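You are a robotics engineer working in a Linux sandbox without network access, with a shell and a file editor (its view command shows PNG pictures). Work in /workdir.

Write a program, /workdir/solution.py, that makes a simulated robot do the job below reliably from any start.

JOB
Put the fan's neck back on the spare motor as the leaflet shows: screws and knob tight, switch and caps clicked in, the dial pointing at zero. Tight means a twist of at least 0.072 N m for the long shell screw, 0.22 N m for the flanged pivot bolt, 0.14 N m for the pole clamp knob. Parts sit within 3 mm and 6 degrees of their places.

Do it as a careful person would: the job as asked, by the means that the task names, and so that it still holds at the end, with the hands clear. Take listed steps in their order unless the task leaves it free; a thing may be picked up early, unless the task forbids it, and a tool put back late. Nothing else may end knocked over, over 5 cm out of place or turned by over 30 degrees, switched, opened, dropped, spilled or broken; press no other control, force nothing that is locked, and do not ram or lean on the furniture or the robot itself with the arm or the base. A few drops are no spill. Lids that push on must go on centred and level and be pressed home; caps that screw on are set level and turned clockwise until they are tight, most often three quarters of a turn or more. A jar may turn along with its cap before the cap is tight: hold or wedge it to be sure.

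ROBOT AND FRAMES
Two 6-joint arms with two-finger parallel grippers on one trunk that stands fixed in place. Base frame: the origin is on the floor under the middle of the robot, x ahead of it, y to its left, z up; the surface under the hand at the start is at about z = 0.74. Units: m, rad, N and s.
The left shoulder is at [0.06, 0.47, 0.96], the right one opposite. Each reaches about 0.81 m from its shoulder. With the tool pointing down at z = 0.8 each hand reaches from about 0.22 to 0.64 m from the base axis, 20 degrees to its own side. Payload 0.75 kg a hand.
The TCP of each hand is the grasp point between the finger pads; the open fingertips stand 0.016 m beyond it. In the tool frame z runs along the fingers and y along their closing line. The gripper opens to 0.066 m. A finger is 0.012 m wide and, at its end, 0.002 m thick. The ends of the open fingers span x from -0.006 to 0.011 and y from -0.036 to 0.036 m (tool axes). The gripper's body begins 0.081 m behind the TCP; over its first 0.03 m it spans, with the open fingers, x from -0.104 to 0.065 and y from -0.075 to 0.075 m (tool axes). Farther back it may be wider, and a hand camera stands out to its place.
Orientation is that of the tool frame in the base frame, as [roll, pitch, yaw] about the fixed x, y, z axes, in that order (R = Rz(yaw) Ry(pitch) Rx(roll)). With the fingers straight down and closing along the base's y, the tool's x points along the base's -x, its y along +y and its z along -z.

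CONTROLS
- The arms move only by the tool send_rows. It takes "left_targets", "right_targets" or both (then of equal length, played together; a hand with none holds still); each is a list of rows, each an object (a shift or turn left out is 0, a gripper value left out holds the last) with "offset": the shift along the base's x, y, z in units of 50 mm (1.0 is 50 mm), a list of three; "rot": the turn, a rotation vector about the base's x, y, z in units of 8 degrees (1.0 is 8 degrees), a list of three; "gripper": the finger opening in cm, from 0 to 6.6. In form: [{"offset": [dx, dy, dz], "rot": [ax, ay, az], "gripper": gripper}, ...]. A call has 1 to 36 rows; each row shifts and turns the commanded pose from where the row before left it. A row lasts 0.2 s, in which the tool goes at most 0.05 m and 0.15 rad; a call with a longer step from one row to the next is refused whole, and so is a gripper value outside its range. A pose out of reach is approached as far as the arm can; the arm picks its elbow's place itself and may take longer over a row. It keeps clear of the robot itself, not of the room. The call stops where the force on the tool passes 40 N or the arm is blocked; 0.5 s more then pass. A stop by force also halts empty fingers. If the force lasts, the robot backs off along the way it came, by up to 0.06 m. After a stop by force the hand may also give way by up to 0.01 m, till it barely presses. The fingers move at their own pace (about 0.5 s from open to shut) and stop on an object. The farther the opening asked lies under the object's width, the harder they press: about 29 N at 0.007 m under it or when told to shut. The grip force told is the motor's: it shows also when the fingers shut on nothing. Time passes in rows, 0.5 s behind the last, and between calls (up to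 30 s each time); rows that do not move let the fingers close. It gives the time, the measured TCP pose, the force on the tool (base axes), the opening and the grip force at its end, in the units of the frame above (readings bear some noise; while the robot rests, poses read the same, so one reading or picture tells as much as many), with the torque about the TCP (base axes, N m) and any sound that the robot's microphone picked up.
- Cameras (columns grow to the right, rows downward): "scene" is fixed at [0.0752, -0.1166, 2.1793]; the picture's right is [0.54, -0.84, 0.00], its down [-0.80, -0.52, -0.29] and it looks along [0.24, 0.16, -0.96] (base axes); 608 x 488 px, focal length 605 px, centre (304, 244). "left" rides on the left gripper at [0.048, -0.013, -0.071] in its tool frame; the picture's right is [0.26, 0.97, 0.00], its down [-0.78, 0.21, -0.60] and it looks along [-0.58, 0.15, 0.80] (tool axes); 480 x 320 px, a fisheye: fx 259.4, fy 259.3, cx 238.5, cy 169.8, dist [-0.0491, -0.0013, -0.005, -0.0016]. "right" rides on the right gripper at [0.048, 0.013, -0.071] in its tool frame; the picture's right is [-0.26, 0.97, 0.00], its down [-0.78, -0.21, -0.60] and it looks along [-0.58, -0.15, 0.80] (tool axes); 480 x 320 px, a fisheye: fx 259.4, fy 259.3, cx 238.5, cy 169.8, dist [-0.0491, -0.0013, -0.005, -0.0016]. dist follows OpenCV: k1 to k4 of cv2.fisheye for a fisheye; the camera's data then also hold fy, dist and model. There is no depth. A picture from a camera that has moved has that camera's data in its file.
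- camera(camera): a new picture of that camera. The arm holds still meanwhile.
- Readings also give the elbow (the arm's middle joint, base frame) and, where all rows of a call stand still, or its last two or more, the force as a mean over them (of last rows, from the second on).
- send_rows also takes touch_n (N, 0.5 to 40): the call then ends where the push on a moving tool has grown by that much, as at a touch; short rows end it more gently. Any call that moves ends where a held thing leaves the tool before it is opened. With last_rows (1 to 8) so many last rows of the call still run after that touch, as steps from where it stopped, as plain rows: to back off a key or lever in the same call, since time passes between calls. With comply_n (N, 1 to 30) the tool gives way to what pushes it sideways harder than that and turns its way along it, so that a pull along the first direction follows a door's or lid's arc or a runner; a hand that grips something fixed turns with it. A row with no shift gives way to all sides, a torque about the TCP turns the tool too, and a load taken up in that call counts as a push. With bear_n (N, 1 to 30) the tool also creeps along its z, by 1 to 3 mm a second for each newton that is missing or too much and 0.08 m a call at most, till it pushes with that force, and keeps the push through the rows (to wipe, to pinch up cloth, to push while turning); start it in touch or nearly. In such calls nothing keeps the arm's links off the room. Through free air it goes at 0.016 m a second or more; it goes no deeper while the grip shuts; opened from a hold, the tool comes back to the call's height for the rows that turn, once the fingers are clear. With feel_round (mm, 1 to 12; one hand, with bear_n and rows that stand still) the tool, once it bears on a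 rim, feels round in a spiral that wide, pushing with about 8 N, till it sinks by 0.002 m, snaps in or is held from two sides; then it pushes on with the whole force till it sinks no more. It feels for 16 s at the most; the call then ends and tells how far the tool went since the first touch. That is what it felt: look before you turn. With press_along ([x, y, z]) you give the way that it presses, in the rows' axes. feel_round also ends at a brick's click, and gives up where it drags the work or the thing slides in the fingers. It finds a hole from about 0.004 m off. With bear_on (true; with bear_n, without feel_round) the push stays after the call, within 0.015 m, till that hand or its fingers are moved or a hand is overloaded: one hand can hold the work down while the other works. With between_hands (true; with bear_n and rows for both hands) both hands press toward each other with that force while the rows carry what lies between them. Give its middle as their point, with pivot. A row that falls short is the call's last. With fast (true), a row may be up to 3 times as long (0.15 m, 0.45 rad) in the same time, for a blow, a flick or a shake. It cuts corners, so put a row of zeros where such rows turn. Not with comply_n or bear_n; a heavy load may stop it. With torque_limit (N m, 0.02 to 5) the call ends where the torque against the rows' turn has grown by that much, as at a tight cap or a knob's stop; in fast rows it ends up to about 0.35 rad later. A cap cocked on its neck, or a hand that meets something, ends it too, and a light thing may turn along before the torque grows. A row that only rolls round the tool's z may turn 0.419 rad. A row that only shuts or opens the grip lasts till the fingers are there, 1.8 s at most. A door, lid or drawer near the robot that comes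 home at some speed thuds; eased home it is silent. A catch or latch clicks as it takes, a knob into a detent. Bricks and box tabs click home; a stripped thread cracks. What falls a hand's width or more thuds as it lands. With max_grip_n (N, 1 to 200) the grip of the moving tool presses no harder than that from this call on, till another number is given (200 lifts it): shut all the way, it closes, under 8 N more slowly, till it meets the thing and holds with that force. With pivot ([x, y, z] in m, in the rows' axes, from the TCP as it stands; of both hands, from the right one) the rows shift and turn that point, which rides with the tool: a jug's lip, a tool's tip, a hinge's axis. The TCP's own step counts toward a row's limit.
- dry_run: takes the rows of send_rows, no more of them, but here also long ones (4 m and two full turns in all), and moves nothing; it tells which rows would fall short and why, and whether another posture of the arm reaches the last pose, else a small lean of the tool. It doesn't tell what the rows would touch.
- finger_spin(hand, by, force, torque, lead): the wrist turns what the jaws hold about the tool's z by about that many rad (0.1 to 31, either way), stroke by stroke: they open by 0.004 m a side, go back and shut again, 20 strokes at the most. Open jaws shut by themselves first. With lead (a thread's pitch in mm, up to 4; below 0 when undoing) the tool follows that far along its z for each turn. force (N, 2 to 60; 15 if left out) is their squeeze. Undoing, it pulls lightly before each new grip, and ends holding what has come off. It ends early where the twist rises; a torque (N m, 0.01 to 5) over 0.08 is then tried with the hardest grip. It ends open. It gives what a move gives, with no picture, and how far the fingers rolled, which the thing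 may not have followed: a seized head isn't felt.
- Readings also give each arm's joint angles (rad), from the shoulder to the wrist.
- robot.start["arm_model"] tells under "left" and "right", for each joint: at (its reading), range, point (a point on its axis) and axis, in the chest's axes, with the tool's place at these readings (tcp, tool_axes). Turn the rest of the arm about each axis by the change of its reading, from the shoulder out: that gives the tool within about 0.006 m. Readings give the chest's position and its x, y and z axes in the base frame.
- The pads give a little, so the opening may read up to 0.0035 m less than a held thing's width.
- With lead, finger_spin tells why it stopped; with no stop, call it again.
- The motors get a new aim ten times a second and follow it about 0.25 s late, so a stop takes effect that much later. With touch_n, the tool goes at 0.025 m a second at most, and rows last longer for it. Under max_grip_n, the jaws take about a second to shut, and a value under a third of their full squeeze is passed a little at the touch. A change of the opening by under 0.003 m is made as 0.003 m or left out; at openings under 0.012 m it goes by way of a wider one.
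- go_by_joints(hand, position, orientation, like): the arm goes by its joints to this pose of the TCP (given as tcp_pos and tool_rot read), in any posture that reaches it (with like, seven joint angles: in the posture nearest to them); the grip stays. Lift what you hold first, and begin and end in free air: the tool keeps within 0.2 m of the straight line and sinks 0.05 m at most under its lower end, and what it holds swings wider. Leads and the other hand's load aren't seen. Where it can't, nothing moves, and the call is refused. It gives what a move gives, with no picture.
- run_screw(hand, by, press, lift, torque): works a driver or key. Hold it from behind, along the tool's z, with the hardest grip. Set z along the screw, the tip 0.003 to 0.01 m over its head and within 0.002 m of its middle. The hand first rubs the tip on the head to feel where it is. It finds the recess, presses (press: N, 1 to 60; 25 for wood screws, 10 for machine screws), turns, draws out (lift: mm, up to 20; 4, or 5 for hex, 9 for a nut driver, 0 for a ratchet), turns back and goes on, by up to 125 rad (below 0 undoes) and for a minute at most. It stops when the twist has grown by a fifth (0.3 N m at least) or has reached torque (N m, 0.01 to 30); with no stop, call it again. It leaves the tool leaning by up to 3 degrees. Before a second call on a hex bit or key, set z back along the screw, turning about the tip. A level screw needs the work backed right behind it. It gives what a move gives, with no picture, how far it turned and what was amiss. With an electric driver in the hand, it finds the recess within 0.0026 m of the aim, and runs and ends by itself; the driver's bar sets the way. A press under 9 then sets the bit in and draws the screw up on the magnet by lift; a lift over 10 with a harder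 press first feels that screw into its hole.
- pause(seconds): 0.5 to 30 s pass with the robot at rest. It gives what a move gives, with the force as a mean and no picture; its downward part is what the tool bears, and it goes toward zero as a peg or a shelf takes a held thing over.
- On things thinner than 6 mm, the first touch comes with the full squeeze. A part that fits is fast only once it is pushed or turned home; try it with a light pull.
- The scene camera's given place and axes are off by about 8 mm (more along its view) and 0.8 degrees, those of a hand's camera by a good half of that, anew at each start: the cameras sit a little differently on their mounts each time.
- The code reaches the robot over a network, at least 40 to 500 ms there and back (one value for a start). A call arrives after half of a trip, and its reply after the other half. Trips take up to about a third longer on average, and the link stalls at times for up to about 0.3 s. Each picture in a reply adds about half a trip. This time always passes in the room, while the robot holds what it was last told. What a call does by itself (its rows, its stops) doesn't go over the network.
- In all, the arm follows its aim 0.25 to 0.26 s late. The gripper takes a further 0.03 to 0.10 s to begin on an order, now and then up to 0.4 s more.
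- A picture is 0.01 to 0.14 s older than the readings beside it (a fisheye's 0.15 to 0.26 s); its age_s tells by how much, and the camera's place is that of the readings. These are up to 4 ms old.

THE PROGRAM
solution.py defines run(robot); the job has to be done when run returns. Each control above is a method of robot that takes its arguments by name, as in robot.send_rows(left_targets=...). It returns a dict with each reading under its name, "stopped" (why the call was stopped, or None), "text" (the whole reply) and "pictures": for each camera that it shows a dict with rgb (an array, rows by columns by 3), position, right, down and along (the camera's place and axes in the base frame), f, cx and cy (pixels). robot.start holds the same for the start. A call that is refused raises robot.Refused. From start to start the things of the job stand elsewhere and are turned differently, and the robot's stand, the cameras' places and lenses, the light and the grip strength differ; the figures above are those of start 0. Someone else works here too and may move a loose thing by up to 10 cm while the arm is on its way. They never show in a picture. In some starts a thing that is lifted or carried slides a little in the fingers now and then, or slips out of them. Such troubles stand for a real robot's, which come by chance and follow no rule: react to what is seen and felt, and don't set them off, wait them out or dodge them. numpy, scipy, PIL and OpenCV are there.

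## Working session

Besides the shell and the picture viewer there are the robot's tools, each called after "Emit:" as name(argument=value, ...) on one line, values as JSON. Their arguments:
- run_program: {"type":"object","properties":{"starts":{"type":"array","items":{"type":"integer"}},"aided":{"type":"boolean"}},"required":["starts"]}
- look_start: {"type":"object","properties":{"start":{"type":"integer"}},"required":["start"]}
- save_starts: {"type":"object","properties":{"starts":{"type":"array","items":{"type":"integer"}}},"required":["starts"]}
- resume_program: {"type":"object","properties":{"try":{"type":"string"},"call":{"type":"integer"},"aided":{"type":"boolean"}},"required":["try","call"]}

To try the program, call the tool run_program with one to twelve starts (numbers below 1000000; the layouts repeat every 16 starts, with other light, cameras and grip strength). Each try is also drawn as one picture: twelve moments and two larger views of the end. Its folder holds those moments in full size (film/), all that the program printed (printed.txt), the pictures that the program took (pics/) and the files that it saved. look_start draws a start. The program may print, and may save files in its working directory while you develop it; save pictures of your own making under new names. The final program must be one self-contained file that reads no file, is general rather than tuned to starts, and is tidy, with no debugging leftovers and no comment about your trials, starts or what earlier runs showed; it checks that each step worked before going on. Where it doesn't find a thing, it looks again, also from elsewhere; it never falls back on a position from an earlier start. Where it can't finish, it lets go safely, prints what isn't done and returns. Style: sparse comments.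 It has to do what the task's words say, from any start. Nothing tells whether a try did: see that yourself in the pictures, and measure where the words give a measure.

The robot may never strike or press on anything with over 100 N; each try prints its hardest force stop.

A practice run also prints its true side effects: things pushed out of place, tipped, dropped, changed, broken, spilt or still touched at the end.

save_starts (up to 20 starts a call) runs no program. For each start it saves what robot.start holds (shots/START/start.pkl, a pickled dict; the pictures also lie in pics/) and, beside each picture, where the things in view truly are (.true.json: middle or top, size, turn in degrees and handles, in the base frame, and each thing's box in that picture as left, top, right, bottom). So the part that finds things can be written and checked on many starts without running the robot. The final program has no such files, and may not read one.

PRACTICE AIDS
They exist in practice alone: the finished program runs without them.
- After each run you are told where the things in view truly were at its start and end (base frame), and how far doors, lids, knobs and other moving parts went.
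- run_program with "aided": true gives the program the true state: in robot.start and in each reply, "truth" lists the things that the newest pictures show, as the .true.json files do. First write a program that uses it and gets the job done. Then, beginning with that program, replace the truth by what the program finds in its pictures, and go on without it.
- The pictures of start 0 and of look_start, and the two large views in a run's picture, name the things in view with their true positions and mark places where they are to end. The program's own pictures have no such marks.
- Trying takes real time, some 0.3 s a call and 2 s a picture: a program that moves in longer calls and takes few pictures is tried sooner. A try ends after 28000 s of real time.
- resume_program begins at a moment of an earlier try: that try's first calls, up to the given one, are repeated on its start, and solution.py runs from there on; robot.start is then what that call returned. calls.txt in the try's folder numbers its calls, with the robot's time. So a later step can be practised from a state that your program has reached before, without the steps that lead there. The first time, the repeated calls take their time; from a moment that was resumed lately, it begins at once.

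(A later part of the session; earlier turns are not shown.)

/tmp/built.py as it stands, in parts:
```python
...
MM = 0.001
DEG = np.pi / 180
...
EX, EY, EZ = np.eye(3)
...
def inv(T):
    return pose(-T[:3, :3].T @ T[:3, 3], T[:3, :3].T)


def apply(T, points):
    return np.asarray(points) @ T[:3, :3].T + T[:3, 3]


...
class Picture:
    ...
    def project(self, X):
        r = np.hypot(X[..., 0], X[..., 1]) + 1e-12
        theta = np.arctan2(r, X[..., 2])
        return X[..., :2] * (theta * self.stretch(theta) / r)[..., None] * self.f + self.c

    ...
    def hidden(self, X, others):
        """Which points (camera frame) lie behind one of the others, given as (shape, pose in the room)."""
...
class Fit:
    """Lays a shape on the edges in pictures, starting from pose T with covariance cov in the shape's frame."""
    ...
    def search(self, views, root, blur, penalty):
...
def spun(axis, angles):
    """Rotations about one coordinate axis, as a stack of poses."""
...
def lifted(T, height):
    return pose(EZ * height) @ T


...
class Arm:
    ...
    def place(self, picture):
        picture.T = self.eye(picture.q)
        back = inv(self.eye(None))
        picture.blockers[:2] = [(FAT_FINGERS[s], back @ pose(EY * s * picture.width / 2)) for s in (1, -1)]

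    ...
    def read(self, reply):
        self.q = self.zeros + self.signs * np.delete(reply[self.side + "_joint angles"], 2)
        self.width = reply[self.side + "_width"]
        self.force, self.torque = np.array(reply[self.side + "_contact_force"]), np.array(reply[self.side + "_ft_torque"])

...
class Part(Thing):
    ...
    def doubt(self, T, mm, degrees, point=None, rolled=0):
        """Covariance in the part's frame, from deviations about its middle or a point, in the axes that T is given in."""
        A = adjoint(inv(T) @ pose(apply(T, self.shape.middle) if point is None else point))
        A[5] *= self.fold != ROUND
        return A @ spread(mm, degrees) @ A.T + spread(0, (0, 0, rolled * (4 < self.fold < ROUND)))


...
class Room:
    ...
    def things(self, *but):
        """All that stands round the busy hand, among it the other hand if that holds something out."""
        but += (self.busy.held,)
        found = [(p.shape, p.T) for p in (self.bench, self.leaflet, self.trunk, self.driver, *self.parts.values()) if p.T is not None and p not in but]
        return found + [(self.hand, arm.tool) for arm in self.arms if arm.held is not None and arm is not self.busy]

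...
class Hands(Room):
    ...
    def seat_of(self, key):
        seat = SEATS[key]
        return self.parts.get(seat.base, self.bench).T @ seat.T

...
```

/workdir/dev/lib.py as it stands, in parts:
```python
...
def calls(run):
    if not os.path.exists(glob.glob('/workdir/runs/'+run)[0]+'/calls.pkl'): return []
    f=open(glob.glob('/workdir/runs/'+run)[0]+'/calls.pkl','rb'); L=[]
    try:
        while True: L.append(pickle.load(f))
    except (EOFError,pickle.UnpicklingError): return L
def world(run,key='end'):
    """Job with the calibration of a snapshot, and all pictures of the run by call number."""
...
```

```bash
cd /workdir; cat src/h_search*
```

```text
# ---------------------------------------------------------------- looking for things

HIGH_VIEWS = ((0.33, 0.20, -10, 15), (0.42, 0.36, -80, 10), (0.50, 0.22, -150, 25), (0.33, 0.06, 40, 10))
# The switch takes the dial one way round only, but its four sides look alike. Its zero is taken to be on the side that it lies on,
# or if it stands, on the side that needs the least turn. Its x axis points away from that side.
AS_FOUND = np.outer([0, -1, 3, 0], [1, 0, 0, 0])


def pointing(T, pictures):
    """The dial's pose, turned so that its x axis lies along the white stripe."""
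    turns = spun(2, np.arange(0, 360, 3) * DEG)
    spokes = (T @ turns @ np.array([[r * MM, 0, 23 * MM, 1] for r in (6, 8, 10, 12, 14)]).T).transpose(0, 2, 1)[..., :3]
    brightness = np.zeros(len(turns))
    for picture in pictures:
        uv = picture.project(apply(inv(picture.T), spokes)).astype("f4")
        blue = cv2.remap(picture.rgb, uv, None, cv2.INTER_LINEAR)[..., 2].astype(float)
        brightness += np.median(blue - np.maximum(np.roll(blue, 7, 0), np.roll(blue, -7, 0)), 1)
    return T @ turns[brightness.argmax()]


def template(shape, rest):
    """Points in a resting shape, and points of free air beside it; thin limbs get more than their share."""
    step = np.clip(shape.radius / 20, 1.2 * MM, 2.5 * MM)
    corners = apply(rest, list(itertools.product(*zip(shape.low, shape.high))))
    plan = lattice(corners.min(0) - 9 * MM, corners.max(0) + 9 * MM, step) * [1, 1, 0]
    points = plan[:, :, None] + np.arange(step / 2, corners[:, 2].max(), step)[:, None] * EZ
    solid = shape.distance(apply(inv(rest), points)) < 0
    aside = ndimage.distance_transform_edt(~solid.any(2))[..., None] * step
    beside = (aside > 3.5 * MM) & (ndimage.distance_transform_edt(~solid) * step < 7.5 * MM)
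    bulk = ndimage.gaussian_filter(solid * 1.0, 4 * MM / step)
    order = np.random.default_rng(0).exponential(size=solid.shape) * np.where(solid, bulk, 1)
    return [points[where][order[where].argsort()[:int(4000 * shape.radius)]] for where in (solid, beside)]


@functools.cache
def templates(part):
    rests = [pose(apply(rest, part.shape.middle) * [-1, -1, 0]) @ rest for rest in part.rests]
    return [(rest, template(part.shape, rest)) for rest in rests]


class Volume:
    """Voxels over the table, with the share to which pictures show something there, its redness and its brightness."""

    STEP, LEVELS = 2.5 * MM, 30

    def __init__(self, ground, pictures, wood, things):
        self.ground, self.views = ground, []
        for picture in pictures:
            depth = picture.depth_map(wood, things)
            _, bare, far = picture.pixels(ground[::4, ::4].reshape(-1, 3), depth)
            if len(far) > 30:
                self.views.append((picture, depth, picture.tints(bare)))
        rough = self.sample(ground[::2, ::2, None] + np.array([3, 10, 20])[:, None] * MM * EZ)[..., 0].max(-1)
        rough = cv2.resize(rough, None, fx=2, fy=2)[:ground.shape[0], :ground.shape[1]]
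        near = ndimage.distance_transform_edt(rough < 0.2) * self.STEP + (ground[..., 2] > TABLE + 47 * MM)
        self.places = np.c_[np.argwhere(near < 10 * MM), ((ground[near < 10 * MM, 2] - TABLE) / self.STEP).round().astype(int)]
        feet = ground[near < 16 * MM] * [1, 1, 0] + TABLE * EZ
        self.voxels = np.zeros((*ground.shape[:2], self.LEVELS, 3), "f4")
        self.voxels[near < 16 * MM] = self.sample(feet[:, None] + (np.arange(self.LEVELS)[:, None] + 0.5) * self.STEP * EZ, 0.4)

    def sample(self, points, unseen=0.0):
        flat = points.reshape(-1, 3)
        sums, weights = np.zeros((len(flat), 3), "f4"), np.full(len(flat), 0.03, "f4")
        sums[:, 0] = weights * (1 - unseen) ** 2
        for picture, depth, tints in self.views:
            ids, pixels, far = picture.pixels(flat, depth)
            values, weight = tints[pixels], np.minimum(0.22 / far, 1) ** 3
            values[:, 0] = (1 - values[:, 0]) ** 2
            sums[ids] += values * weight[:, None]
            weights[ids] += weight
        sums /= weights[:, None]
        sums[:, 0] = 1 - np.sqrt(sums[:, 0])
        return sums.reshape(points.shape)

    def merits(self, part, points):
        """For each place, how well a template laid there agrees with what shows."""
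        strides = np.array([self.voxels.shape[1] * self.LEVELS, self.LEVELS, 1])
        voxels, places = self.voxels.reshape(-1, 3), (self.places @ strides)[:, None]
        inner, outer = (np.floor(p / self.STEP + [0.5, 0.5, 0]).astype(int) @ strides for p in points)
        first = voxels.take(places + inner[:16], 0, mode="clip").mean(1)
        merits = 1 / (1 + (((first[:, 1:] - part.colour) / [0.3, 1.5]) ** 2).sum(1) ** 2)
        likely = merits * first[:, 0] > 0.15
        inside, outside = (voxels.take(3 * (places[likely] + offsets), mode="clip").mean(1) for offsets in (inner, outer))
        merits[likely] *= inside - outside
        return merits * likely

    def guesses(self, part, count):
        """The likeliest poses of a part in each way that it can rest, each with its template."""
        for rest, points in templates(part) if len(self.places) else ():
            fold = part.fold if abs(rest[2, 2]) > 0.99 else 1
            yaws = np.arange(0, 360 / fold, 15 if part.shape.radius < 0.05 else 6)
            merits = np.array([self.merits(part, [apply(turn(EZ, yaw), p) for p in points]) for yaw in yaws])
            least = max(0.1, 0.35 * merits.max())
            for _ in range(count):
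                i, j = np.unravel_index(merits.argmax(), merits.shape)
                near = np.linalg.norm(self.places[:, :2] - self.places[j, :2], axis=1) * self.STEP < max(part.shape.radius, 22 * MM)
                for yaw in yaws[i] + np.array([0, 180, 90, -90] if fold == 1 else [0]):
                    i, j = np.unravel_index((merits * near * (np.abs(wrap(yaws - yaw)) < 40)[:, None]).argmax(), merits.shape)
                    if merits[i, j] > least and near[j]:
                        yield pose(self.ground[tuple(self.places[j, :2])]) @ turn(EZ, yaws[i]) @ rest, [apply(inv(rest), p) for p in points]
                merits[:, near] = 0

    def showing(self, point, count=4):
        """The pictures that show a point from nearest."""
        found = [p for p, depth, _ in self.views if len(p.pixels(point[None], depth)[0])]
        return sorted(found, key=lambda p: norm(p.T[:3, 3] - point))[:count]


class Search(Hands):
    def register(self, arm, pictures):
        """Finds the cradle in an arm's first pictures and calibrates the arm on it; tells whether they agree."""
        if self.bench.T is None:
            guesses = [pose(p) for p in lattice((0.43, -0.02), (0.56, 0.41), 0.06).reshape(-1, 3)]
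        else:
            guesses = [self.bench.T @ shift(x, y) for x, y in ((0, 0), (30, 0), (-30, 0), (0, 30), (0, -30))]
        for yaw in (0, -12, 12, -24, 24):
            fits = [(arm.compare(p, self.bench.shape, T @ turn(EZ, yaw), [], **WIDE_SEARCH), p) for p in pictures for T in guesses]
            fit, best = max(fits, key=lambda found: (found[0].score - 0.2) * found[0].count ** 0.5)
            note("register", fit.score, fit.count, np.array(sorted([f.score * 100 for f, _ in fits if f.count > 100])[::-1]))
            if fit.score > 0.3 and fit.count > 150:
                break
        else:
            return False
        first = self.bench.T is None
        if first:
            self.bench.T = pose([*fit.T[:2, 3], TABLE]) @ turn(EZ, heading(fit.T[:3, 0]))
        agreed = arm.learn(best, self.bench.T, fit) + sum(self.sight_bench(p) for p in pictures if p is not best)
        for _ in range(3 * first):
            self.bench.T = arm.recentre() @ self.bench.T
        self.driver.T = self.bench.T @ DRIVER_HOLE
        return agreed >= 3

    def volume(self, pictures, low, high):
        return Volume(self.floor(lattice(low, high, Volume.STEP)), pictures, (self.wood, self.bench.T), self.things())

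    def find_leaflet(self, pictures):
        """Slides the leaflet's foot about till it covers no wood and has wood before and beside it."""
        rough, self.leaflet.T = self.leaflet.T, None
        low = rough[:2, 3] - (0.2, 0.32)
        volume = self.volume(pictures, low, low + (0.36, 0.5))
        covered = volume.sample(volume.ground, 0.5)[..., 0]
        guesses = np.array([rough @ shift(x, y) @ turn(EZ, a) for x in range(-10, 150, 6) for y in range(-50, 70, 10) for a in range(-16, 17, 2)])
        merits = 0
        for sign, x, y in ((1, -90, -202), (-1, -103, -218)):
            points = np.vstack([line((x, y, 0), (x, 100, 0), 8), line((x, y, 0), (0, y, 0), 8)])[:, :3]
            cells = ((guesses[:, :2, :3] @ points.T + guesses[:, :2, 3:] - low[:, None]) / Volume.STEP).transpose(1, 0, 2)
            merits = merits + sign * ndimage.map_coordinates(covered, cells, order=0, cval=0.5).mean(1)
        note("leaflet", merits.max())
        self.leaflet.T, self.leaflet.sure = guesses[merits.argmax()] if merits.max() > 0.3 else rough, True

    def identify(self, parts, volume):
        """Gives each of the parts the pose that the pictures bear out best, if any."""
        found = []
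        for part in parts:
            guesses = list(volume.guesses(part, 3 + 24 // len(parts) if part.shape.radius < 0.05 else 3))
            for thing, hole in ((self.parts["knob"], KNOB_HOLE), (self.driver, DRIVER_HOLE)):
                if part is thing:
                    guesses += [(self.bench.T @ hole @ turn(EZ, a), template(part.shape, np.eye(4))) for a in (0, 22)]
            for T, (inner, outer) in guesses:
                views = volume.showing(apply(T, part.shape.middle) + 8 * MM * EZ)
                if part is self.parts["dial"]:
                    T = pointing(T, views)
                fit = Fit(part.shape, T, part.doubt(T, (2.5, 2.5, 0.7), (0.7, 0.7, 10)), views, self.things(), (2, 1))
                if fit.count > 90 and fit.score > 0.17:
                    filled = volume.sample(apply(fit.T, np.vstack([inner, outer])), 0.4)[:, 0]
                    merit = filled[:len(inner)].mean() - filled[len(inner):].mean()
                    found.append(((fit.score - 0.12) * fit.count ** 0.3 + 2 * merit, part, fit, views))
        note("found", found)
        for worth, part, fit, views in sorted(found, key=lambda f: -f[0]):
            if part.T is None and worth > 1.25 and not self.clashes(part, fit.T):
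                leaning = Fit(part.shape, fit.T, part.doubt(fit.T, (1.5, 1.5, 2.5), (12, 12, 5)), views, self.things(), (2, 1, 1))
                part.T, part.sure = part.facing(leaning.T if leaning.score > 1.2 * fit.score else fit.T, AS_FOUND), worth > 2.1

    def locate(self, pictures, low, high):
        """Looks in a patch of the table for all parts that have no pose: the big ones first, the faint steel ones last."""
        for wanted in ((WHITE,), (BLACK, GREY, RED, BROWN, ORANGE), (STEEL,)):
            parts, before = [], None
            while parts != before:
                before, parts = parts, [p for p in (*self.parts.values(), self.driver) if p.T is None and p.colour in wanted]
                if parts and parts != before:
                    self.identify(parts, self.volume(pictures, low, high))

    def find_screws(self, pictures, least):
        """Looks for the screws in their rack."""
        for key, hole in SCREW_HOLES.items():
            part, T = self.parts[key], self.bench.T @ hole
            if part.T is None:
                nearest = sorted(pictures, key=lambda p: -len(p.visible(part.shape, T, self.things())))[:4]
                fit = Fit(part.shape, T, part.doubt(T, 0.7, 0.5), nearest, self.things(), (2, 1))
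                note("rack", fit.score, fit.count)
                if fit.score >= least:
                    part.T, part.sure = T, fit.score > 0.25

    def clashes(self, part, T):
        """Whether a part at that pose would share its place with another."""
        def covers(a, A, b, B):
            gap = apply(inv(A) @ B, b.middle) - a.middle
            return norm(gap) < 12 * MM or (np.abs(gap) < 0.4 * (a.high - a.low)).all()

        others = [(p.shape, p.T) for p in self.parts.values() if p.T is not None and p.shape.radius < 0.05]
        return any(covers(part.shape, T, *other) or covers(*other, part.shape, T) for other in others)

    def floor(self, points):
        """The points, moved up or down onto the table or the fixture that stands there."""
        local = apply(inv(self.bench.T), points.reshape(-1, 3)) * [1, 1, 0]
        origin = local.mean(0) + 8 * EZ
        rays = unit(local - origin)
        depth = np.minimum(self.bench.shape.hit(origin, rays), -8 / rays[:, 2])
        return apply(self.bench.T, origin + rays * depth[:, None]).reshape(points.shape)

    def viewpoints(self, low, high, count=220):
        """Pairs of an arm and joint values from which its camera can safely look down on a patch."""
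        found = []
        for arm in self.free_arms():
            draws = self.random.uniform([*low - 0.06, TABLE + 0.08, -np.pi, -0.5, -0.45], [*high + 0.03, TABLE + 0.25, np.pi, 0.8, 0.45], (3000, 6))
            tools = spun(2, draws[:, 3]) @ spun(1, draws[:, 4]) @ spun(0, draws[:, 5]) @ DOWN
            tools[:, :3, 3] = draws[:, :3]
            q = arm.joints(tools)
            q = q[arm.allows(q) & (arm.stretch(q) < REACH - 15 * MM) & (np.abs(q[:, 5]) < 2.6) & (np.abs(q[:, 3]) < 1)][:2 * count]
            if len(q):
                found += [(arm, v) for v in q[self.clearance(arm, q, WIDEST, self.things(), enough=30 * MM) > 29 * MM][:count]]
        return found

    def coverage(self, arm, q, cells, sharp):
        """How well a picture from there would show each of the cells: fully from the distance `sharp` or nearer."""
        picture = copy.copy(arm.lens)
        picture.q, picture.width, picture.blockers = q, WIDEST, []
        arm.place(picture)
        X, rays = apply(inv(picture.T), cells), cells - picture.T[:3, 3]
        distance = np.linalg.norm(X, axis=1)
        worth = np.minimum((sharp / distance) ** 2, 1) * -rays[:, 2] / distance * picture.inside(picture.project(X), 20) * (distance < 0.42)
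        ids = np.flatnonzero(worth)
        for aside in (-6 * MM, 6 * MM):
            worth[ids] *= ~picture.hidden(X[ids] + aside * EX, self.things(self.leaflet))
        return worth

    def tour(self, cells, need, count, sharp):
        """Takes pictures that between them show the cells in need, and lessens the need by what they show."""
        pool = self.viewpoints(cells[need > 0, :2].min(0), cells[need > 0, :2].max(0))
        worths = np.array([self.coverage(arm, q, cells, sharp) for arm, q in pool])
        eyes = np.array([arm.eye(q)[:3, 3] for arm, q in pool])
        chosen, fresh, pictures = [], np.ones(len(pool)), []
        for _ in range(min(count, len(pool))):
            best = int(((worths @ need + 1e-6) * fresh).argmax())
            chosen.append(pool[best])
            need *= 1 - 0.7 * worths[best]
            fresh = np.minimum(fresh, np.linalg.norm(eyes - eyes[best], axis=1) / 0.1)
        while chosen:
            chosen.sort(key=lambda view: (view[0] is not self.busy, np.abs(view[1] - view[0].q) @ [3, 3, 3, 1, 1, 1]))
            arm, q = chosen.pop(0)
            with contextlib.suppress(Trouble):
                self.go(arm, arm.true(q), WIDEST)
            pictures.append(self.look(arm))
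        for picture in pictures:
            picture.arm.place(picture)
        return pictures

    def patch(self, middle, size):
        """The corners of a square about a point, cut to the part of the table where things can lie, and cells on it."""
        corners = apply(self.bench.T, np.array([[TOP[0][0], -620, 0], [230, 540, 0]]) * MM)[:, :2]
        middle = np.clip(middle[:2], *corners)
        low, high = np.clip([middle - size, middle + size], *corners)
        cells = self.floor(lattice(low, high, 0.01 + 0.01 * min(size, 0.6))).reshape(-1, 3)
        return low, high, cells[cells[:, 2] < TABLE + 47 * MM] + 8 * MM * EZ

    def seek(self, wanted, middle, size, count, pictures=()):
        """Looks over a patch till the wanted parts are found, then more closely at whatever else shows there."""
        low, high, cells = self.patch(middle, size)
        need = np.exp(-(np.linalg.norm(cells - middle, axis=1) / size) ** 2)
        pictures = [*pictures, *self.tour(cells, need, count, 0.25)]
        if not self.leaflet.sure:
            self.find_leaflet(pictures)
        for again in (True, True, False):
            for picture in pictures:
                picture.arm.place(picture)
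            self.find_screws(pictures, 0 if again else 0.2)
            self.locate(pictures, low, high)
            doubtful = [part for part in wanted if part.T is None or not part.sure]
            if not again or not doubtful:
                break
            if all(part.T is not None for part in doubtful):
                spots = np.array([apply(part.T, part.shape.middle) + 5 * MM * EZ for part in doubtful])
                pictures += self.tour(spots, np.ones(len(spots)), 1 + len(spots), 0.14)
                for part in doubtful:
                    part.T = None
                self.find_screws(pictures, 0.2)
                self.locate(pictures, low, high)
                if all(part.T is not None for part in doubtful):
                    break
            unexplained = self.volume(pictures, low, high).voxels[..., 0].max(2)
            index = ((cells[:, :2] - low) / Volume.STEP).T
            need += ndimage.map_coordinates(ndimage.maximum_filter(unexplained, 5), index, order=0) > 0.45
            pictures += self.tour(cells, need, 2 + count // 3, 0.18)
        return all(part.T is not None for part in wanted)

    def regain(self, part):
        """Finds a part that has been moved or dropped, and checks on its loose neighbours."""
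        middle = apply(self.bench.T if part.T is None else part.T, part.shape.middle)
        for size, count in ((0.14, 3), (0.3, 6), (1.2, 14)):
            low, high, _ = self.patch(middle, size)
            before = {p: p.T for p in (part, *self.parts.values())
                      if p is part or p.T is not None and not p.fitted and np.all((p.T[:2, 3] > low + 0.03) & (p.T[:2, 3] < high - 0.03))}
            for p in before:
                p.T = None
            found = self.seek([part], middle, size, count)
            for p, T in before.items():
                p.T = T if p.T is None else p.facing(p.T, AS_FOUND if T is None else T)
            if found:
                return
        raise Trouble(f"the {part.name} can't be found")

    def survey(self):
        """Calibrates both arms on the cradle and finds all parts."""
        for arm in self.arms:
            arm.jump(self.parked(arm))
        pictures = self.calibrate(self.arms[0], 1) + self.calibrate(self.arms[1], -1)
        self.leaflet.T = self.bench.T @ shift(140, 340)
        self.seek(list(self.parts.values()), apply(self.bench.T, [-0.08, -0.15, 0]), 0.75, 14, pictures)
        for part in self.parts.values():
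            if part.T is None:
                with contextlib.suppress(Trouble):
                    self.regain(part)

    def calibrate(self, arm, side):
        known = self.bench.T
        for aside in (0, -0.05, 0.05):
            pictures = []
            for x, y, yaw, lean in HIGH_VIEWS:
                self.go(arm, pose([x, side * (y + aside), TABLE + 0.28]) @ turn(EZ, side * yaw + 400 * aside) @ turn(EY, lean) @ DOWN, WIDEST)
                pictures.append(arm.picture())
                arm.sight_fingers(pictures[-1])
            for picture in pictures:
                arm.place(picture)
            if self.register(arm, pictures):
                return pictures
            arm.forget()
            self.bench.T = known
        raise Trouble("the cradle with the motor can't be found")
```

```bash
cd /workdir; cat src/c_vision*; grep -n "def bolt_shape" -A8 src/b_shapes.py; grep -n "def washer_shape" -A4 src/b_shapes.py
```

```text
# ---------------------------------------------------------------- pictures

GAMMA = 2.2
BINS = 8
DRAWS = np.random.default_rng(0).standard_normal((1500, 6))
DRAWS[0] = 0
WIDE_SEARCH = dict(blurs=(8, 4, 2, 1), reaches=(5, 3, 2, 1.5))


def frame_of(data):
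    U, _, V = np.linalg.svd(np.array([data["right"], data["down"], data["along"]]).T)
    return pose(data["position"], U @ V)


class Picture:
    """A fisheye picture. T is the camera's pose; blockers are shapes that ride with it."""

    def __init__(self, data):
        self.rgb = np.ascontiguousarray(data["rgb"])
        self.f, self.c, self.k = np.array([data["f"], data["fy"]]), np.array([data["cx"], data["cy"]]), data["dist"]
        self.T = frame_of(data)
        self.light = cv2.GaussianBlur(cv2.LUT(self.rgb, (np.arange(256, dtype="f4") / 255) ** GAMMA), (0, 0), 0.6)
        self.size = np.array(self.rgb.shape[1::-1])
        self.blockers, self.maps = [], {}

    def stretch(self, theta):
        u, k = np.minimum(theta, 1.35) ** 2, self.k
        return 1 + u * (k[0] + u * (k[1] + u * (k[2] + u * k[3])))

    def project(self, X):
        r = np.hypot(X[..., 0], X[..., 1]) + 1e-12
        theta = np.arctan2(r, X[..., 2])
        return X[..., :2] * (theta * self.stretch(theta) / r)[..., None] * self.f + self.c

    def rays(self, uv):
        m = (np.asarray(uv, float) - self.c) / self.f
        theta = r = np.linalg.norm(m, axis=-1, keepdims=True) + 1e-12
        for _ in range(10):
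            theta = r / self.stretch(theta)
        return np.concatenate([m / r * np.sin(theta), np.cos(theta)], -1)

    def inside(self, uv, margin=3):
        return ((uv > margin) & (uv < self.size - 1 - margin)).all(-1) & (((uv - self.c) ** 2).sum(-1) < self.f[0] ** 2)

    def flow(self, X):
        """How the pixels of points move with a twist given in the camera's frame."""
        G = np.stack([self.project(X + e * 1e-6) - self.project(X - e * 1e-6) for e in np.eye(3)], -1) / 2e-6
        return np.concatenate([G, np.cross(X[:, None], G)], -1)

    def edge_map(self, blur):
        """Edge strength, 0 to 255, for each direction of the gradient."""
        if 0 not in self.maps:
            image = cv2.GaussianBlur(self.rgb.astype("f4"), (0, 0), 0.7)
            gx, gy = cv2.Scharr(image, -1, 1, 0, scale=1 / 32), cv2.Scharr(image, -1, 0, 1, scale=1 / 32)
            ones = np.ones((1, 3), "f4")
            power, phase = cv2.cartToPolar(cv2.transform(gx * gx - gy * gy, ones), cv2.transform(2 * gx * gy, ones))
            strength = power / (power + 20 + 0.7 * cv2.blur(power, (7, 7)))
            turns = np.arange(BINS, dtype="f4") * np.float32(2 * np.pi / BINS)
            self.maps[0] = np.array([(255 * strength * np.maximum(0, np.cos(phase - a)) ** 2).astype("u1") for a in turns])
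        if blur not in self.maps:
            disc = cv2.getStructuringElement(cv2.MORPH_ELLIPSE, (2 * blur + 1,) * 2)
            self.maps[blur] = np.array([cv2.GaussianBlur(cv2.dilate(m, disc), (0, 0), 0.8 * blur) for m in self.maps[0]])
        return self.maps[blur]

    def support(self, uv, normals, blur):
        """Edge strength under pixels (..., n, 2) whose edges have the given normals (n, 2)."""
        bins = np.round(np.arctan2(normals[..., 1], normals[..., 0]) * BINS / np.pi).astype(np.int32) % BINS
        u, v = (np.clip(uv[..., i] + 0.5, 0, self.size[i] - 1).astype(np.int32) for i in (0, 1))
        return self.edge_map(blur).take((bins * self.size[1] + v) * self.size[0] + u)

    def match(self, uv, normals, reach):
        """The offset of the likeliest edge along each normal, and how clear it is."""
        offsets = np.arange(-reach - 1, reach + 1.01, 0.5)
        along = normals[:, None, ::-1] * [1, -1]
        line_ = uv[:, None] + offsets[:, None] * normals[:, None]
        a, b, c = (cv2.remap(self.light, (line_ + s * along).astype("f4"), None, cv2.INTER_CUBIC, borderMode=cv2.BORDER_REPLICATE)
                   for s in (-1, 0, 1))
        mean = (a + b + c) / 3
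        change = mean[:, 2:] - mean[:, :-2]
        across, aside = np.linalg.norm(change, axis=-1), np.linalg.norm(c - a, axis=-1)[:, 2:-2] / 2
        shown = np.linalg.norm(change * (np.maximum(mean[:, 1:-1], 0) + 0.003) ** (1 / GAMMA - 1), axis=-1)[:, 1:-1] * 255 / GAMMA
        before, here, after = across[:, :-2], across[:, 1:-1], across[:, 2:]
        merit = ((here > before) & (here >= after) & (here > 2 * aside) & (shown > 3)) * np.sqrt(shown)
        best = np.arange(len(uv)), (merit * np.exp(-0.85 * (offsets[2:-2] / reach) ** 2)).argmax(1)
        bend = np.minimum(before[best] - 2 * here[best] + after[best], -1e-7)
        clear = (merit[best] > 0) * shown[best] / (shown[best] + 10)
        return np.where(clear > 0, offsets[2:-2][best[1]] + 0.25 * (before[best] - after[best]) / bend, 0), clear

    def hidden(self, X, others):
        """Which points (camera frame) lie behind one of the others, given as (shape, pose in the room)."""
        depth, rays, out = np.linalg.norm(X, axis=1), unit(X), np.zeros(len(X), bool)
        for shape, C in self.blockers + [(s, inv(self.T) @ T) for s, T in others]:
            middle = apply(C, shape.middle)
            nearest = np.clip(rays @ middle, 0, depth)[:, None] * rays
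            ids = np.flatnonzero(~out & (((nearest - middle) ** 2).sum(1) < shape.radius ** 2))
            if len(ids):
                out[ids] = shape.hit(inv(C)[:3, 3], rays[ids] @ C[:3, :3]) < depth[ids] - 0.5 * MM
        return out

    def depth_map(self, backdrop, others):
        """How far each pixel sees, or zero where it doesn't end on the backdrop."""
        u, v = np.meshgrid(*(np.arange(1.5, n, 4) for n in self.size))
        rays = self.rays(np.stack([u.ravel(), v.ravel()], 1))
        seen = [(s, inv(self.T) @ T) for s, T in [backdrop, *others]] + self.blockers
        depths = np.array([shape.hit(inv(C)[:3, 3], rays @ C[:3, :3]) for shape, C in seen], "f4")
        depth = np.where(depths[0] < depths.min(0) + 2 * MM, depths[0], 0).reshape(u.shape)
        depth = cv2.erode(depth, cv2.getStructuringElement(cv2.MORPH_CROSS, (3, 3)))
        return cv2.resize(depth, tuple(self.size.tolist()), interpolation=cv2.INTER_NEAREST)

    def pixels(self, points, depth):
        """Which points of the room show, their pixels as indices, and how far off they are."""
        X = apply(inv(self.T).astype("f4"), points.astype("f4"))
        far = np.sqrt((X * X).sum(1))
        ids = np.flatnonzero((far < 0.5) & (X[:, 2] > 0.5 * far))
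        uv = self.project(X[ids])
        u, v = np.clip(uv + 0.5, 0, self.size - 1).astype(int).T
        shown = self.inside(uv) & (depth[v, u] > far[ids] - 6 * MM)
        return ids[shown], (v[shown], u[shown]), far[ids[shown]]

    def tints(self, bare):
        """For each pixel how unlike wood it is, how red and how bright, given pixels that mostly show the bare table."""
        r, g, b = cv2.split(cv2.GaussianBlur(GAMMA * np.log(self.rgb.astype("f4") + 4), (0, 0), 0.7))
        warm, blue, bright = (v - np.median(v[bare]) for v in (r - g, b - g, g))
        grey, red = blue - 0.6 * warm, warm + 0.6 * blue
        return np.dstack([np.clip(np.maximum((grey - 0.08) / 0.4, (red - 0.07) / 0.2), 0, 1), red, bright])

    def visible(self, shape, T, others, apart=2.0):
        """Edge samples of a shape at pose T that this picture can show, some pixels apart."""
        C = inv(self.T) @ T
        eye = inv(C)[:3, 3]
        edges = shape.edges(eye)
        X = apply(C, edges[:, :3])
        uv = self.project(X)
        length = np.linalg.norm(self.project(X + edges[:, 3:] @ C[:3, :3].T * MM) - uv, axis=1)
        ids = np.flatnonzero((np.diff(np.floor(np.cumsum(np.r_[0, np.minimum(length / apart, 1)]))) > 0) & self.inside(uv))
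        ids = ids[~self.hidden(X[ids], others)]
        if len(ids):
            ids = ids[shape.hit(eye, unit(edges[ids, :3] - eye)) > np.linalg.norm(X[ids], axis=1) - 0.1 * MM]
        return edges[ids]

    def trace(self, edges, T):
        """Pixels and normals of edge samples, and the pixels' flow with a twist in the shape's own frame."""
        C = inv(self.T) @ T
        X = apply(C, edges[:, :3])
        uv = self.project(X)
        tangents = unit(self.project(X + edges[:, 3:] @ C[:3, :3].T * 1e-5) - uv)
        return uv, tangents[:, ::-1] * [1, -1], self.flow(X) @ adjoint(C)


class Fit:
    """Lays a shape on the edges in pictures, starting from pose T with covariance cov in the shape's frame."""

    def __init__(self, shape, T, cov, pictures, others, blurs=(1,), reaches=(3, 2, 1.5)):
        self.T, self.information, self.score, self.count = T, np.zeros((6, 6)), 0.0, 0
        values, vectors = np.linalg.eigh(cov)
        root = vectors * np.sqrt(np.maximum(values, 0))
        views = self.views(shape, pictures, others)
        for stage, blur in enumerate(blurs if views else ()):
            self.search(views, root * 0.45 ** stage, blur, 0.004 * (stage == 0))
        if views and max(np.abs(p.trace(e[:1], T)[0] - p.trace(e[:1], self.T)[0]).max() for p, e in views) > 3:
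            views = self.views(shape, pictures, others)
        for reach in reaches if views else ():
            self.descend(views, reach, T, cov)

    def views(self, shape, pictures, others):
        found = [(p, p.visible(shape, self.T, others)) for p in pictures]
        return [(p, edges) for p, edges in found if len(edges) > 5]

    def search(self, views, root, blur, penalty):
        twists = (DRAWS @ root.T).astype("f4")
        every = 1 + sum(len(edges) for _, edges in views) // 300
        total, count = 0, 0
        for picture, edges in views:
            uv, normals, flow = picture.trace(edges[::every], self.T)
            tried = (twists @ flow.reshape(-1, 6).T.astype("f4")).reshape(len(twists), -1, 2) + uv.astype("f4")
            total, count = total + picture.support(tried, normals, blur).sum(1), count + len(uv)
        self.T = self.T @ exp(twists[np.argmax(total / (255 * count) - penalty * (DRAWS ** 2).sum(1))].astype(float))

    def descend(self, views, reach, start, cov):
        rows = []
        for picture, edges in views:
            uv, normals, flow = picture.trace(edges, self.T)
            rows.append(np.c_[np.einsum("ni,nij->nj", normals, flow), np.stack(picture.match(uv, normals, reach), 1)])
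        rows = np.vstack(rows)
        J, offset, clear = rows[:, :6], rows[:, 6], rows[:, 7]
        back, step = log(inv(self.T) @ start), np.zeros(6)
        for _ in range(4):
            weight = clear / (1 + ((offset - J @ step) / (0.3 * reach)) ** 2)
            self.information = J.T @ (J * weight[:, None])
            step = back + np.linalg.solve(np.eye(6) + cov @ self.information, cov @ J.T @ (weight * (offset - J @ back)))
        self.T, self.count = self.T @ exp(step), len(rows)
        self.score = float(np.mean(clear * (np.abs(offset - J @ step) < 0.8)))
144:def bolt_shape():
145-    return Shape([tube(2.3, 0, 23.8), tube(10.4, 23.8, 25.3), tube(4.7, 25.3, 29.3)])
146-
147-
148-def knob_shape():
149-    neck, under, top = 11.0, 16.2, 26.2
150-    marks = [outline([turn(EZ, 22.5 * i)[:3, 0] * (13.8, 15.9)[i % 2] + z * EZ for i in range(16)]) for z in (under, top)]
151-    return Shape([tube(2.4, 0, neck), tube(5.4, neck, under), tube(13.4, under, top, drawn=False)], marks)
152-
163:def washer_shape():
164-    return Shape([tube(13.8, 0, 4.1, 8.5)])
165-
166-
167-def cap_shape():
```

```bash
cd /workdir/dev; export OMP_NUM_THREADS=1 OPENBLAS_NUM_THREADS=1; cat > z6.py <<'E'
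from lib import *
def red(T,p):
    X=apply(inv(p.T)@T, np.vstack([spun(2,np.arange(36)*10*DEG)[:,:3,0]*r+25.3*EZ for r in (6,7.5,9)])*MM)
    X=X[~p.hidden(X,[])]
    r,g,_=cv2.remap(p.rgb,p.project(X)[None].astype('f4'),None,cv2.INTER_LINEAR)[0].T.astype(float)
    return '%.2f/%.2f/%.2f(%d)'%(np.mean(r>1.6*g),np.mean(r>1.8*g),np.mean(r>2*g),len(r))
for d in sorted(glob.glob('/workdir/runs/04[012]_*')):
    run=os.path.basename(d)
    if not os.path.exists(d+'/state_turn_bolt.pkl') or not os.path.exists(d+'/calls.pkl'): continue
    log=open(d+'/log.txt').read(); out=[]
    job,P=world(run,'turn_bolt')
    for st in ('bolt','turn_bolt','drive_bolt'):
        m=re.search(r'(\d+) \d+s STEP %s '%st,log)
        if not m: continue
        n=max(k for k in P if k<=int(m.group(1))); p=P[n]; p.arm.place(p)
        T=lifted(job.seat_of('bolt'),0.0059*(st!='drive_bolt'))
        home=Fit(job.parts['bolt'].shape,T,job.parts['bolt'].doubt(T,(0.6,0.6,2.6),1),[p],job.things(job.parts['bolt']),(3,2,1))
        out.append('%s %.2f %s'%(st,home.score,red(home.T,p)))
    print(run,'  '.join(out),flush=True)
E
python z6.py
```

```text
040_start160 bolt 0.36 0.47/0.46/0.33(108)  turn_bolt 0.77 0.00/0.00/0.00(108)  drive_bolt 0.48 0.00/0.00/0.00(104)
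040_start161 bolt 0.28 0.49/0.44/0.40(108)  turn_bolt 0.81 0.00/0.00/0.00(108)  drive_bolt 0.57 0.00/0.00/0.00(96)
040_start162 bolt 0.23 0.54/0.50/0.32(108)  turn_bolt 0.80 0.00/0.00/0.00(108)  drive_bolt 0.55 0.00/0.00/0.00(98)
040_start163 bolt 0.45 0.47/0.44/0.36(108)  turn_bolt 0.61 0.00/0.00/0.00(108)  drive_bolt 0.45 0.00/0.00/0.00(105)
040_start164 bolt 0.18 0.54/0.53/0.51(108)  turn_bolt 0.50 0.00/0.00/0.00(108)  drive_bolt 0.49 0.00/0.00/0.00(106)
040_start166 bolt 0.23 0.56/0.53/0.51(108)  turn_bolt 0.48 0.00/0.00/0.00(108)  drive_bolt 0.50 0.00/0.00/0.00(104)
040_start167 bolt 0.22 0.54/0.45/0.42(108)  turn_bolt 0.42 0.00/0.00/0.00(108)  drive_bolt 0.57 0.00/0.00/0.00(105)
040_start168 bolt 0.47 0.48/0.46/0.31(108)  turn_bolt 0.80 0.00/0.00/0.00(108)  drive_bolt 0.48 0.00/0.00/0.00(93)
040_start169 bolt 0.19 0.54/0.51/0.47(108)  turn_bolt 0.70 0.00/0.00/0.00(108)  drive_bolt 0.49 0.00/0.00/0.00(98)
040_start172 bolt 0.19 0.48/0.47/0.44(108)  turn_bolt 0.79 0.00/0.00/0.00(108)  drive_bolt 0.44 0.00/0.00/0.00(102)
040_start173 bolt 0.25 0.36/0.34/0.28(108)  turn_bolt 0.47 0.00/0.00/0.00(108)  drive_bolt 0.67 0.00/0.00/0.00(106)
041_start170 bolt 0.16 0.44/0.42/0.40(108)  turn_bolt 0.81 0.00/0.00/0.00(108)  drive_bolt 0.59 0.00/0.00/0.00(105)
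041_start171 bolt 0.29 0.41/0.34/0.25(108)  turn_bolt 0.53 0.00/0.00/0.00(108)  drive_bolt 0.40 0.00/0.00/0.00(100)
041_start174 bolt 0.21 0.47/0.41/0.32(108)  turn_bolt 0.84 0.00/0.00/0.00(108)  drive_bolt 0.52 0.00/0.00/0.00(104)
041_start175 bolt 0.17 0.53/0.50/0.42(108)  turn_bolt 0.51 0.00/0.00/0.00(108)  drive_bolt 0.48 0.00/0.00/0.00(91)
041_start176 bolt 0.48 0.46/0.44/0.24(108)  turn_bolt 0.79 0.00/0.00/0.00(108)  drive_bolt 0.54 0.00/0.00/0.00(97)
041_start188 bolt 0.24 0.24/0.14/0.07(108)  turn_bolt 0.45 0.00/0.00/0.00(108)  drive_bolt 0.40 0.00/0.00/0.00(97)
041_start189 bolt 0.24 0.49/0.45/0.39(108)  turn_bolt 0.49 0.00/0.00/0.00(108)  drive_bolt 0.64 0.00/0.00/0.00(95)
041_start229 bolt 0.23 0.44/0.38/0.29(108)  turn_bolt 0.41 0.00/0.00/0.00(108)  drive_bolt 0.50 0.00/0.00/0.00(108)
042_start183 bolt 0.13 0.56/0.49/0.29(108)  turn_bolt 0.68 0.00/0.00/0.00(108)  drive_bolt 0.46 0.00/0.00/0.00(98)
042_start184 bolt 0.24 0.54/0.52/0.42(108)  turn_bolt 0.77 0.00/0.00/0.00(108)  drive_bolt 0.58 0.00/0.00/0.00(102)
042_start185 bolt 0.33 0.41/0.40/0.35(108)  turn_bolt 0.79 0.00/0.00/0.00(108)  drive_bolt 0.54 0.00/0.00/0.00(103)
042_start186 bolt 0.21 0.52/0.48/0.26(108)  turn_bolt 0.77 0.00/0.00/0.00(108)  drive_bolt 0.65 0.00/0.00/0.00(105)
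042_start187 bolt 0.24 0.42/0.39/0.33(108)  turn_bolt 0.50 0.00/0.00/0.00(108)  drive_bolt 0.53 0.00/0.00/0.00(83)
042_start190 bolt 0.21 0.48/0.44/0.31(108)  turn_bolt 0.73 0.00/0.00/0.00(108)  drive_bolt 0.45 0.00/0.00/0.00(80)
042_start191 bolt 0.15 0.36/0.34/0.30(108)  turn_bolt 0.66 0.00/0.00/0.00(108)  drive_bolt 0.47 0.00/0.00/0.00(101)
042_start192 bolt 0.07 0.46/0.45/0.40(108)  turn_bolt 0.69 0.00/0.00/0.00(108)  drive_bolt 0.57 0.00/0.00/0.00(97)
042_start194 bolt 0.22 0.56/0.52/0.48(108)  turn_bolt 0.41 0.00/0.00/0.00(108)  drive_bolt 0.48 0.00/0.00/0.00(103)
042_start195 bolt 0.20 0.56/0.56/0.53(108)  turn_bolt 0.06 0.21/0.19/0.18(108)  drive_bolt 0.39 0.50/0.46/0.28(108)
042_start204 bolt 0.18 0.41/0.35/0.30(108)  turn_bolt 0.74 0.00/0.00/0.00(108)  drive_bolt 0.49 0.00/0.00/0.00(91)
```

```bash
cd /workdir; for r in runs/04[012]_start*; do sed -n '/STEP dial/,/STEP end/p' $r/log.txt > /tmp/x.txt; [ -s /tmp/x.txt ] || continue; echo -n "${r#runs/}: $(grep -c 'route' /tmp/x.txt)/$(grep -c inserted /tmp/x.txt) "; done; echo; W=200 dev/L 042_start190 "STEP dial" "STEP end" | grep -v "^   \|sink\|picture" | head -60; grep -n "REVERSED" runs/0*/log.txt | cut -c1-200
```

```text
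040_start160: 1/4 040_start161: 2/3 040_start162: 2/2 040_start163: 1/2 040_start164: 1/2 040_start166: 1/2 040_start167: 2/2 040_start168: 2/2 040_start169: 1/2 040_start173: 1/2 041_start170: 2/2 041_start171: 2/2 041_start174: 2/2 041_start175: 2/2 041_start176: 1/4 041_start188: 3/2 041_start189: 1/6 041_start229: 2/2 042_start183: 2/2 042_start184: 2/2 042_start185: 1/2 042_start186: 2/2 042_start187: 1/3 042_start190: 12/34 042_start191: 2/2 042_start192: 1/2 042_start194: 2/2 042_start204: 1/2 
1871 2387s STEP dial real 2604 cpu 141
1871 2387s route dial 0.03 right via tilt 1 slope -0 w 6 open 13
1876 2398s refine dial n 307 score 0.45 moved -0.3,-0.3,-0.4 0.1,0.2,1.1 est-true 0.5,0.2,0.7 tilt 0/0 yaw 96/-84.0
1885 2407s gripped 1.8,0.4,0.9 rot 0.5,-0.2,0.1 F -9.6,-9.4,4.0 w 6.7 z 32.2
1887 2408s grasp dial n 194 score 0.45 moved -0.1,0.4,0.1 1.4,0.2,-0.1 est-true 0.3,0.2,-0.2 tilt 2/1 yaw 96/-84.0
1902 2423s refine dial n 309 score 0.45 moved -0.0,-0.9,-0.0 0.0,0.0,0.5 est-true 0.3,-0.3,0.4 tilt 0/0 yaw 90/-90.0
1902 2423s route dial 0.01 left direct tilt 0 slope -0 w 6 open 13
1907 2435s refine dial n 324 score 0.44 moved 0.8,0.6,-0.2 -0.2,0.5,0.7 est-true 1.0,0.3,0.3 tilt 1/0 yaw 91/-90.0
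1916 2443s gripped 1.6,-1.4,0.4 rot -0.4,-0.2,-0.1 F -1.8,4.2,4.9 w 6.7 z 31.3
1918 2445s grasp dial n 213 score 0.40 moved 0.1,1.0,-0.2 0.6,-0.9,0.4 est-true 0.3,0.0,0.2 tilt 1/0 yaw 91/-89.0
1921 2449s grasp dial n 218 score 0.42 moved 0.0,0.1,-0.2 -0.9,0.2,-0.0 est-true 0.5,0.9,-0.7 tilt 1/1 yaw 90/-91.0
1921 2449s refine upper shell n 277 score 0.62 moved 0.4,0.9,-0.0 -0.1,-0.1,0.2 est-true 0.4,0.9,0.3 tilt 0/0 yaw -1/-91.0
1932 2459s inserted 0.6,-1.3,1.1 rot 0.1,-0.1,-0.3 F 2.6,-3.2,9.5 w 6.7 z 139.5
1939 2464s inserted 0.1,-0.6,-0.9 rot 0.4,0.2,-0.3 F -8.1,6.6,0.9 w 6.7 z 137.5
1943 2469s refine dial n 325 score 0.42 moved -0.3,-0.3,-0.8 -0.1,0.1,0.1 est-true 0.1,0.4,-0.6 tilt 0/0 yaw 90/-91.0
1943 2469s refine dial n 325 score 0.44 moved -0.2,-0.5,-1.1 0.1,1.8,-0.0 est-true 0.2,0.2,-1.0 tilt 2/0 yaw 89/-91.0
1958 2484s inserted 1.7,-1.5,-0.1 rot -0.4,-0.8,-0.2 F -13.0,10.1,4.8 w 0.0 z 144.9
1961 2488s route dial 0.02 left direct tilt 0 slope -0 w 6 open 13
1964 2491s refine dial n 323 score 0.44 moved 0.2,-0.6,0.1 -0.3,0.6,-2.2 est-true 0.3,-0.3,-0.5 tilt 1/0 yaw 87/-92.0
1975 2502s gripped -0.4,0.2,0.6 rot -0.0,0.1,-0.0 F -1.6,-0.3,4.8 w 6.7 z 137.6
1977 2503s grasp dial n 208 score 0.41 moved 0.2,0.5,-0.2 -0.8,-1.1,0.2 est-true 0.3,1.0,-0.2 tilt 1/0 yaw 87/-93.0
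1980 2505s grasp dial n 207 score 0.43 moved 0.0,0.0,-0.1 -0.4,-0.2,-0.0 est-true 0.2,-0.3,-0.6 tilt 1/1 yaw 89/-91.0
1980 2505s refine upper shell n 297 score 0.57 moved -0.9,-0.9,0.0 -0.3,0.1,-0.1 est-true -0.5,-0.0,0.3 tilt 0/0 yaw -1/-91.0
1996 2519s inserted 0.8,-0.4,0.6 rot 0.4,-0.4,-0.2 F 8.9,-7.0,8.6 w 6.7 z 138.8
2002 2524s inserted 0.3,0.3,-2.3 rot 0.4,-0.4,0.0 F 9.9,-10.1,4.0 w 6.7 z 135.9
2006 2529s refine dial n 326 score 0.45 moved 0.5,-0.0,-0.3 -0.5,0.9,0.3 est-true 0.1,-0.3,-0.3 tilt 1/0 yaw 90/-91.0
2006 2529s refine dial n 326 score 0.41 moved 0.6,-0.4,-0.6 1.4,1.4,0.5 est-true 0.2,-0.7,-0.6 tilt 2/0 yaw 90/-91.0
2023 2547s inserted 1.0,-1.6,-0.6 rot -0.4,-0.5,-0.3 F -11.4,9.9,5.6 w 0.0 z 144.2
2026 2551s route dial 0.05 left direct tilt 1 slope -1 w 6 open 13
2029 2554s refine dial n 322 score 0.46 moved 0.4,-0.2,0.1 -0.1,0.3,-1.5 est-true 0.5,0.5,-0.2 tilt 2/0 yaw 88/-92.0
2041 2565s gripped 0.4,-1.5,0.2 rot -0.4,-0.2,0.3 F -1.3,1.0,6.3 w 6.7 z 137.7
2043 2566s grasp dial n 213 score 0.48 moved 0.2,0.1,-0.1 0.2,-0.8,0.3 est-true -0.2,0.0,0.0 tilt 1/1 yaw 88/-92.0
2046 2568s grasp dial n 212 score 0.43 moved 0.0,0.0,-0.0 0.1,-0.2,0.1 est-true 0.8,0.5,-0.1 tilt 0/1 yaw 89/-91.0
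2046 2568s refine upper shell n 272 score 0.59 moved 0.1,0.7,0.1 -0.1,-0.1,-0.0 est-true -0.4,0.6,0.4 tilt 0/0 yaw -1/-91.0
2058 2579s inserted 1.5,-1.1,1.1 rot 0.1,-0.1,-0.1 F 4.6,-3.6,10.3 w 6.7 z 139.1
2064 2584s inserted 1.6,0.2,-1.6 rot 0.4,0.2,-0.2 F -13.7,11.5,8.0 w 6.7 z 136.4
2068 2589s refine dial n 327 score 0.46 moved 1.5,-0.4,-0.5 -0.2,0.9,0.0 est-true 1.2,0.9,-0.4 tilt 1/0 yaw 89/-91.0
2068 2589s refine dial n 301 score 0.40 moved 1.4,-0.4,-0.7 0.1,-0.8,-0.8 est-true 1.1,0.9,-0.5 tilt 1/0 yaw 89/-91.0
2083 2605s inserted 0.8,-1.2,-0.7 rot -0.9,-0.9,0.0 F 0.9,-1.0,7.1 w 0.0 z 144.3
2086 2609s route dial 0.05 left direct tilt 1 slope -1 w 6 open 13
2089 2612s refine dial n 325 score 0.45 moved -0.3,-0.4,0.1 -0.2,0.2,-2.5 est-true 0.9,-0.5,-0.3 tilt 1/0 yaw 87/-94.0
2095 2619s gripped -1.1,0.8,-0.7 rot 0.4,0.3,0.3 F -0.2,2.3,3.5 w 7.0 z 136.6
2097 2620s grasp dial n 216 score 0.39 moved 0.2,0.2,-0.1 -1.2,-1.1,0.2 est-true 0.0,-0.5,0.1 tilt 2/0 yaw 87/-93.0
2100 2622s grasp dial n 216 score 0.39 moved 0.0,0.0,-0.1 -0.1,-0.3,-0.5 est-true 1.1,0.7,-0.1 tilt 0/1 yaw 89/-91.0
2100 2622s refine upper shell n 307 score 0.63 moved 0.2,0.3,-0.0 0.0,-0.0,0.1 est-true -0.2,0.9,0.3 tilt 0/0 yaw -0/-91.0
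2108 2630s inserted 1.2,-1.0,1.4 rot -0.4,-0.4,0.1 F 4.5,-4.4,9.5 w 6.7 z 138.4
2116 2636s inserted 0.1,-0.6,-1.0 rot -0.3,-0.2,-0.1 F -5.9,4.8,1.9 w 6.7 z 136.0
2120 2641s refine dial n 325 score 0.45 moved -0.4,-0.5,-0.4 -0.6,1.0,0.5 est-true -0.5,0.0,-0.4 tilt 1/0 yaw 90/-91.0
2120 2641s refine dial n 325 score 0.42 moved -0.3,-0.9,-0.8 0.7,1.5,0.7 est-true -0.4,-0.3,-0.8 tilt 2/0 yaw 90/-91.0
2136 2657s inserted 1.5,-1.7,-0.1 rot -1.0,-0.7,0.1 F 6.9,-7.5,7.8 w 0.0 z 144.8
2139 2662s route dial 0.05 left direct tilt 1 slope -1 w 6 open 13
2142 2665s refine dial n 324 score 0.46 moved 1.2,-0.5,-0.3 -0.0,0.3,-2.2 est-true 0.7,-0.4,-0.6 tilt 2/0 yaw 88/-93.0
2149 2672s gripped 0.0,0.5,-1.0 rot -0.0,-0.1,-0.2 F 6.9,-5.8,6.9 w 6.7 z 136.0
2151 2673s grasp dial n 217 score 0.40 moved 0.2,0.3,-0.1 -0.9,-0.7,-0.6 est-true -0.2,0.2,-0.6 tilt 2/1 yaw 87/-93.0
2154 2675s grasp dial n 211 score 0.39 moved -0.0,0.0,-0.0 -0.3,-0.1,-0.3 est-true 0.9,-0.1,0.0 tilt 0/2 yaw 89/-90.0
2154 2675s refine upper shell n 316 score 0.59 moved 0.1,-0.4,0.1 0.1,-0.0,-0.0 est-true -0.1,0.5,0.4 tilt 0/0 yaw -1/-91.0
2173 2692s inserted 0.7,-0.4,0.8 rot 0.5,-0.1,-0.1 F -1.9,1.1,9.0 w 6.7 z 137.4
2180 2697s inserted 0.5,-0.2,-0.9 rot 0.7,0.1,-0.2 F -8.1,8.4,4.5 w 6.7 z 135.7
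2184 2702s refine dial n 326 score 0.40 moved 0.7,-0.5,-0.5 -0.2,0.1,0.7 est-true 0.7,-0.4,-0.4 tilt 0/0 yaw 90/-89.0
2184 2702s refine dial n 326 score 0.42 moved 0.6,-0.7,-1.0 -0.5,-1.0,0.3 est-true 0.6,-0.5,-0.9 tilt 1/0 yaw 90/-89.0
runs/039_start144/log.txt:76:265 405s refine switch n 169 score 0.52 moved 16.4,-0.9,-16.8 -1.6,-89.5,1.9 est-true 16.6,0.8,-16.8 tilt 179/90 yaw -180/-180.0 REVERSED
runs/039_start144/log.txt:87:302 469s refine switch n 168 score 0.61 moved 4.6,-16.4,-17.2 -88.8,-13.1,-2.3 est-true 3.7,-17.3,-18.2 tilt 179/90 yaw 97/97.0 REVERSED
runs/039_start144/log.txt:97:330 520s refine switch n 166 score 0.65 moved 0.4,-16.6,-17.4 -89.7,-0.5,-1.4 est-true 1.7,0.6,-35.1 tilt 179/0 yaw 90/-90.0 REVERSED
runs/042_start190/log.txt:81:298 466s refine switch n 301 score 0.40 moved -16.6,-0.9,17.0 2.3,-88.8,0.0 est-true -17.4,-1.2,16.8 tilt 2/90 yaw -180/-180.0 REVERSED
```

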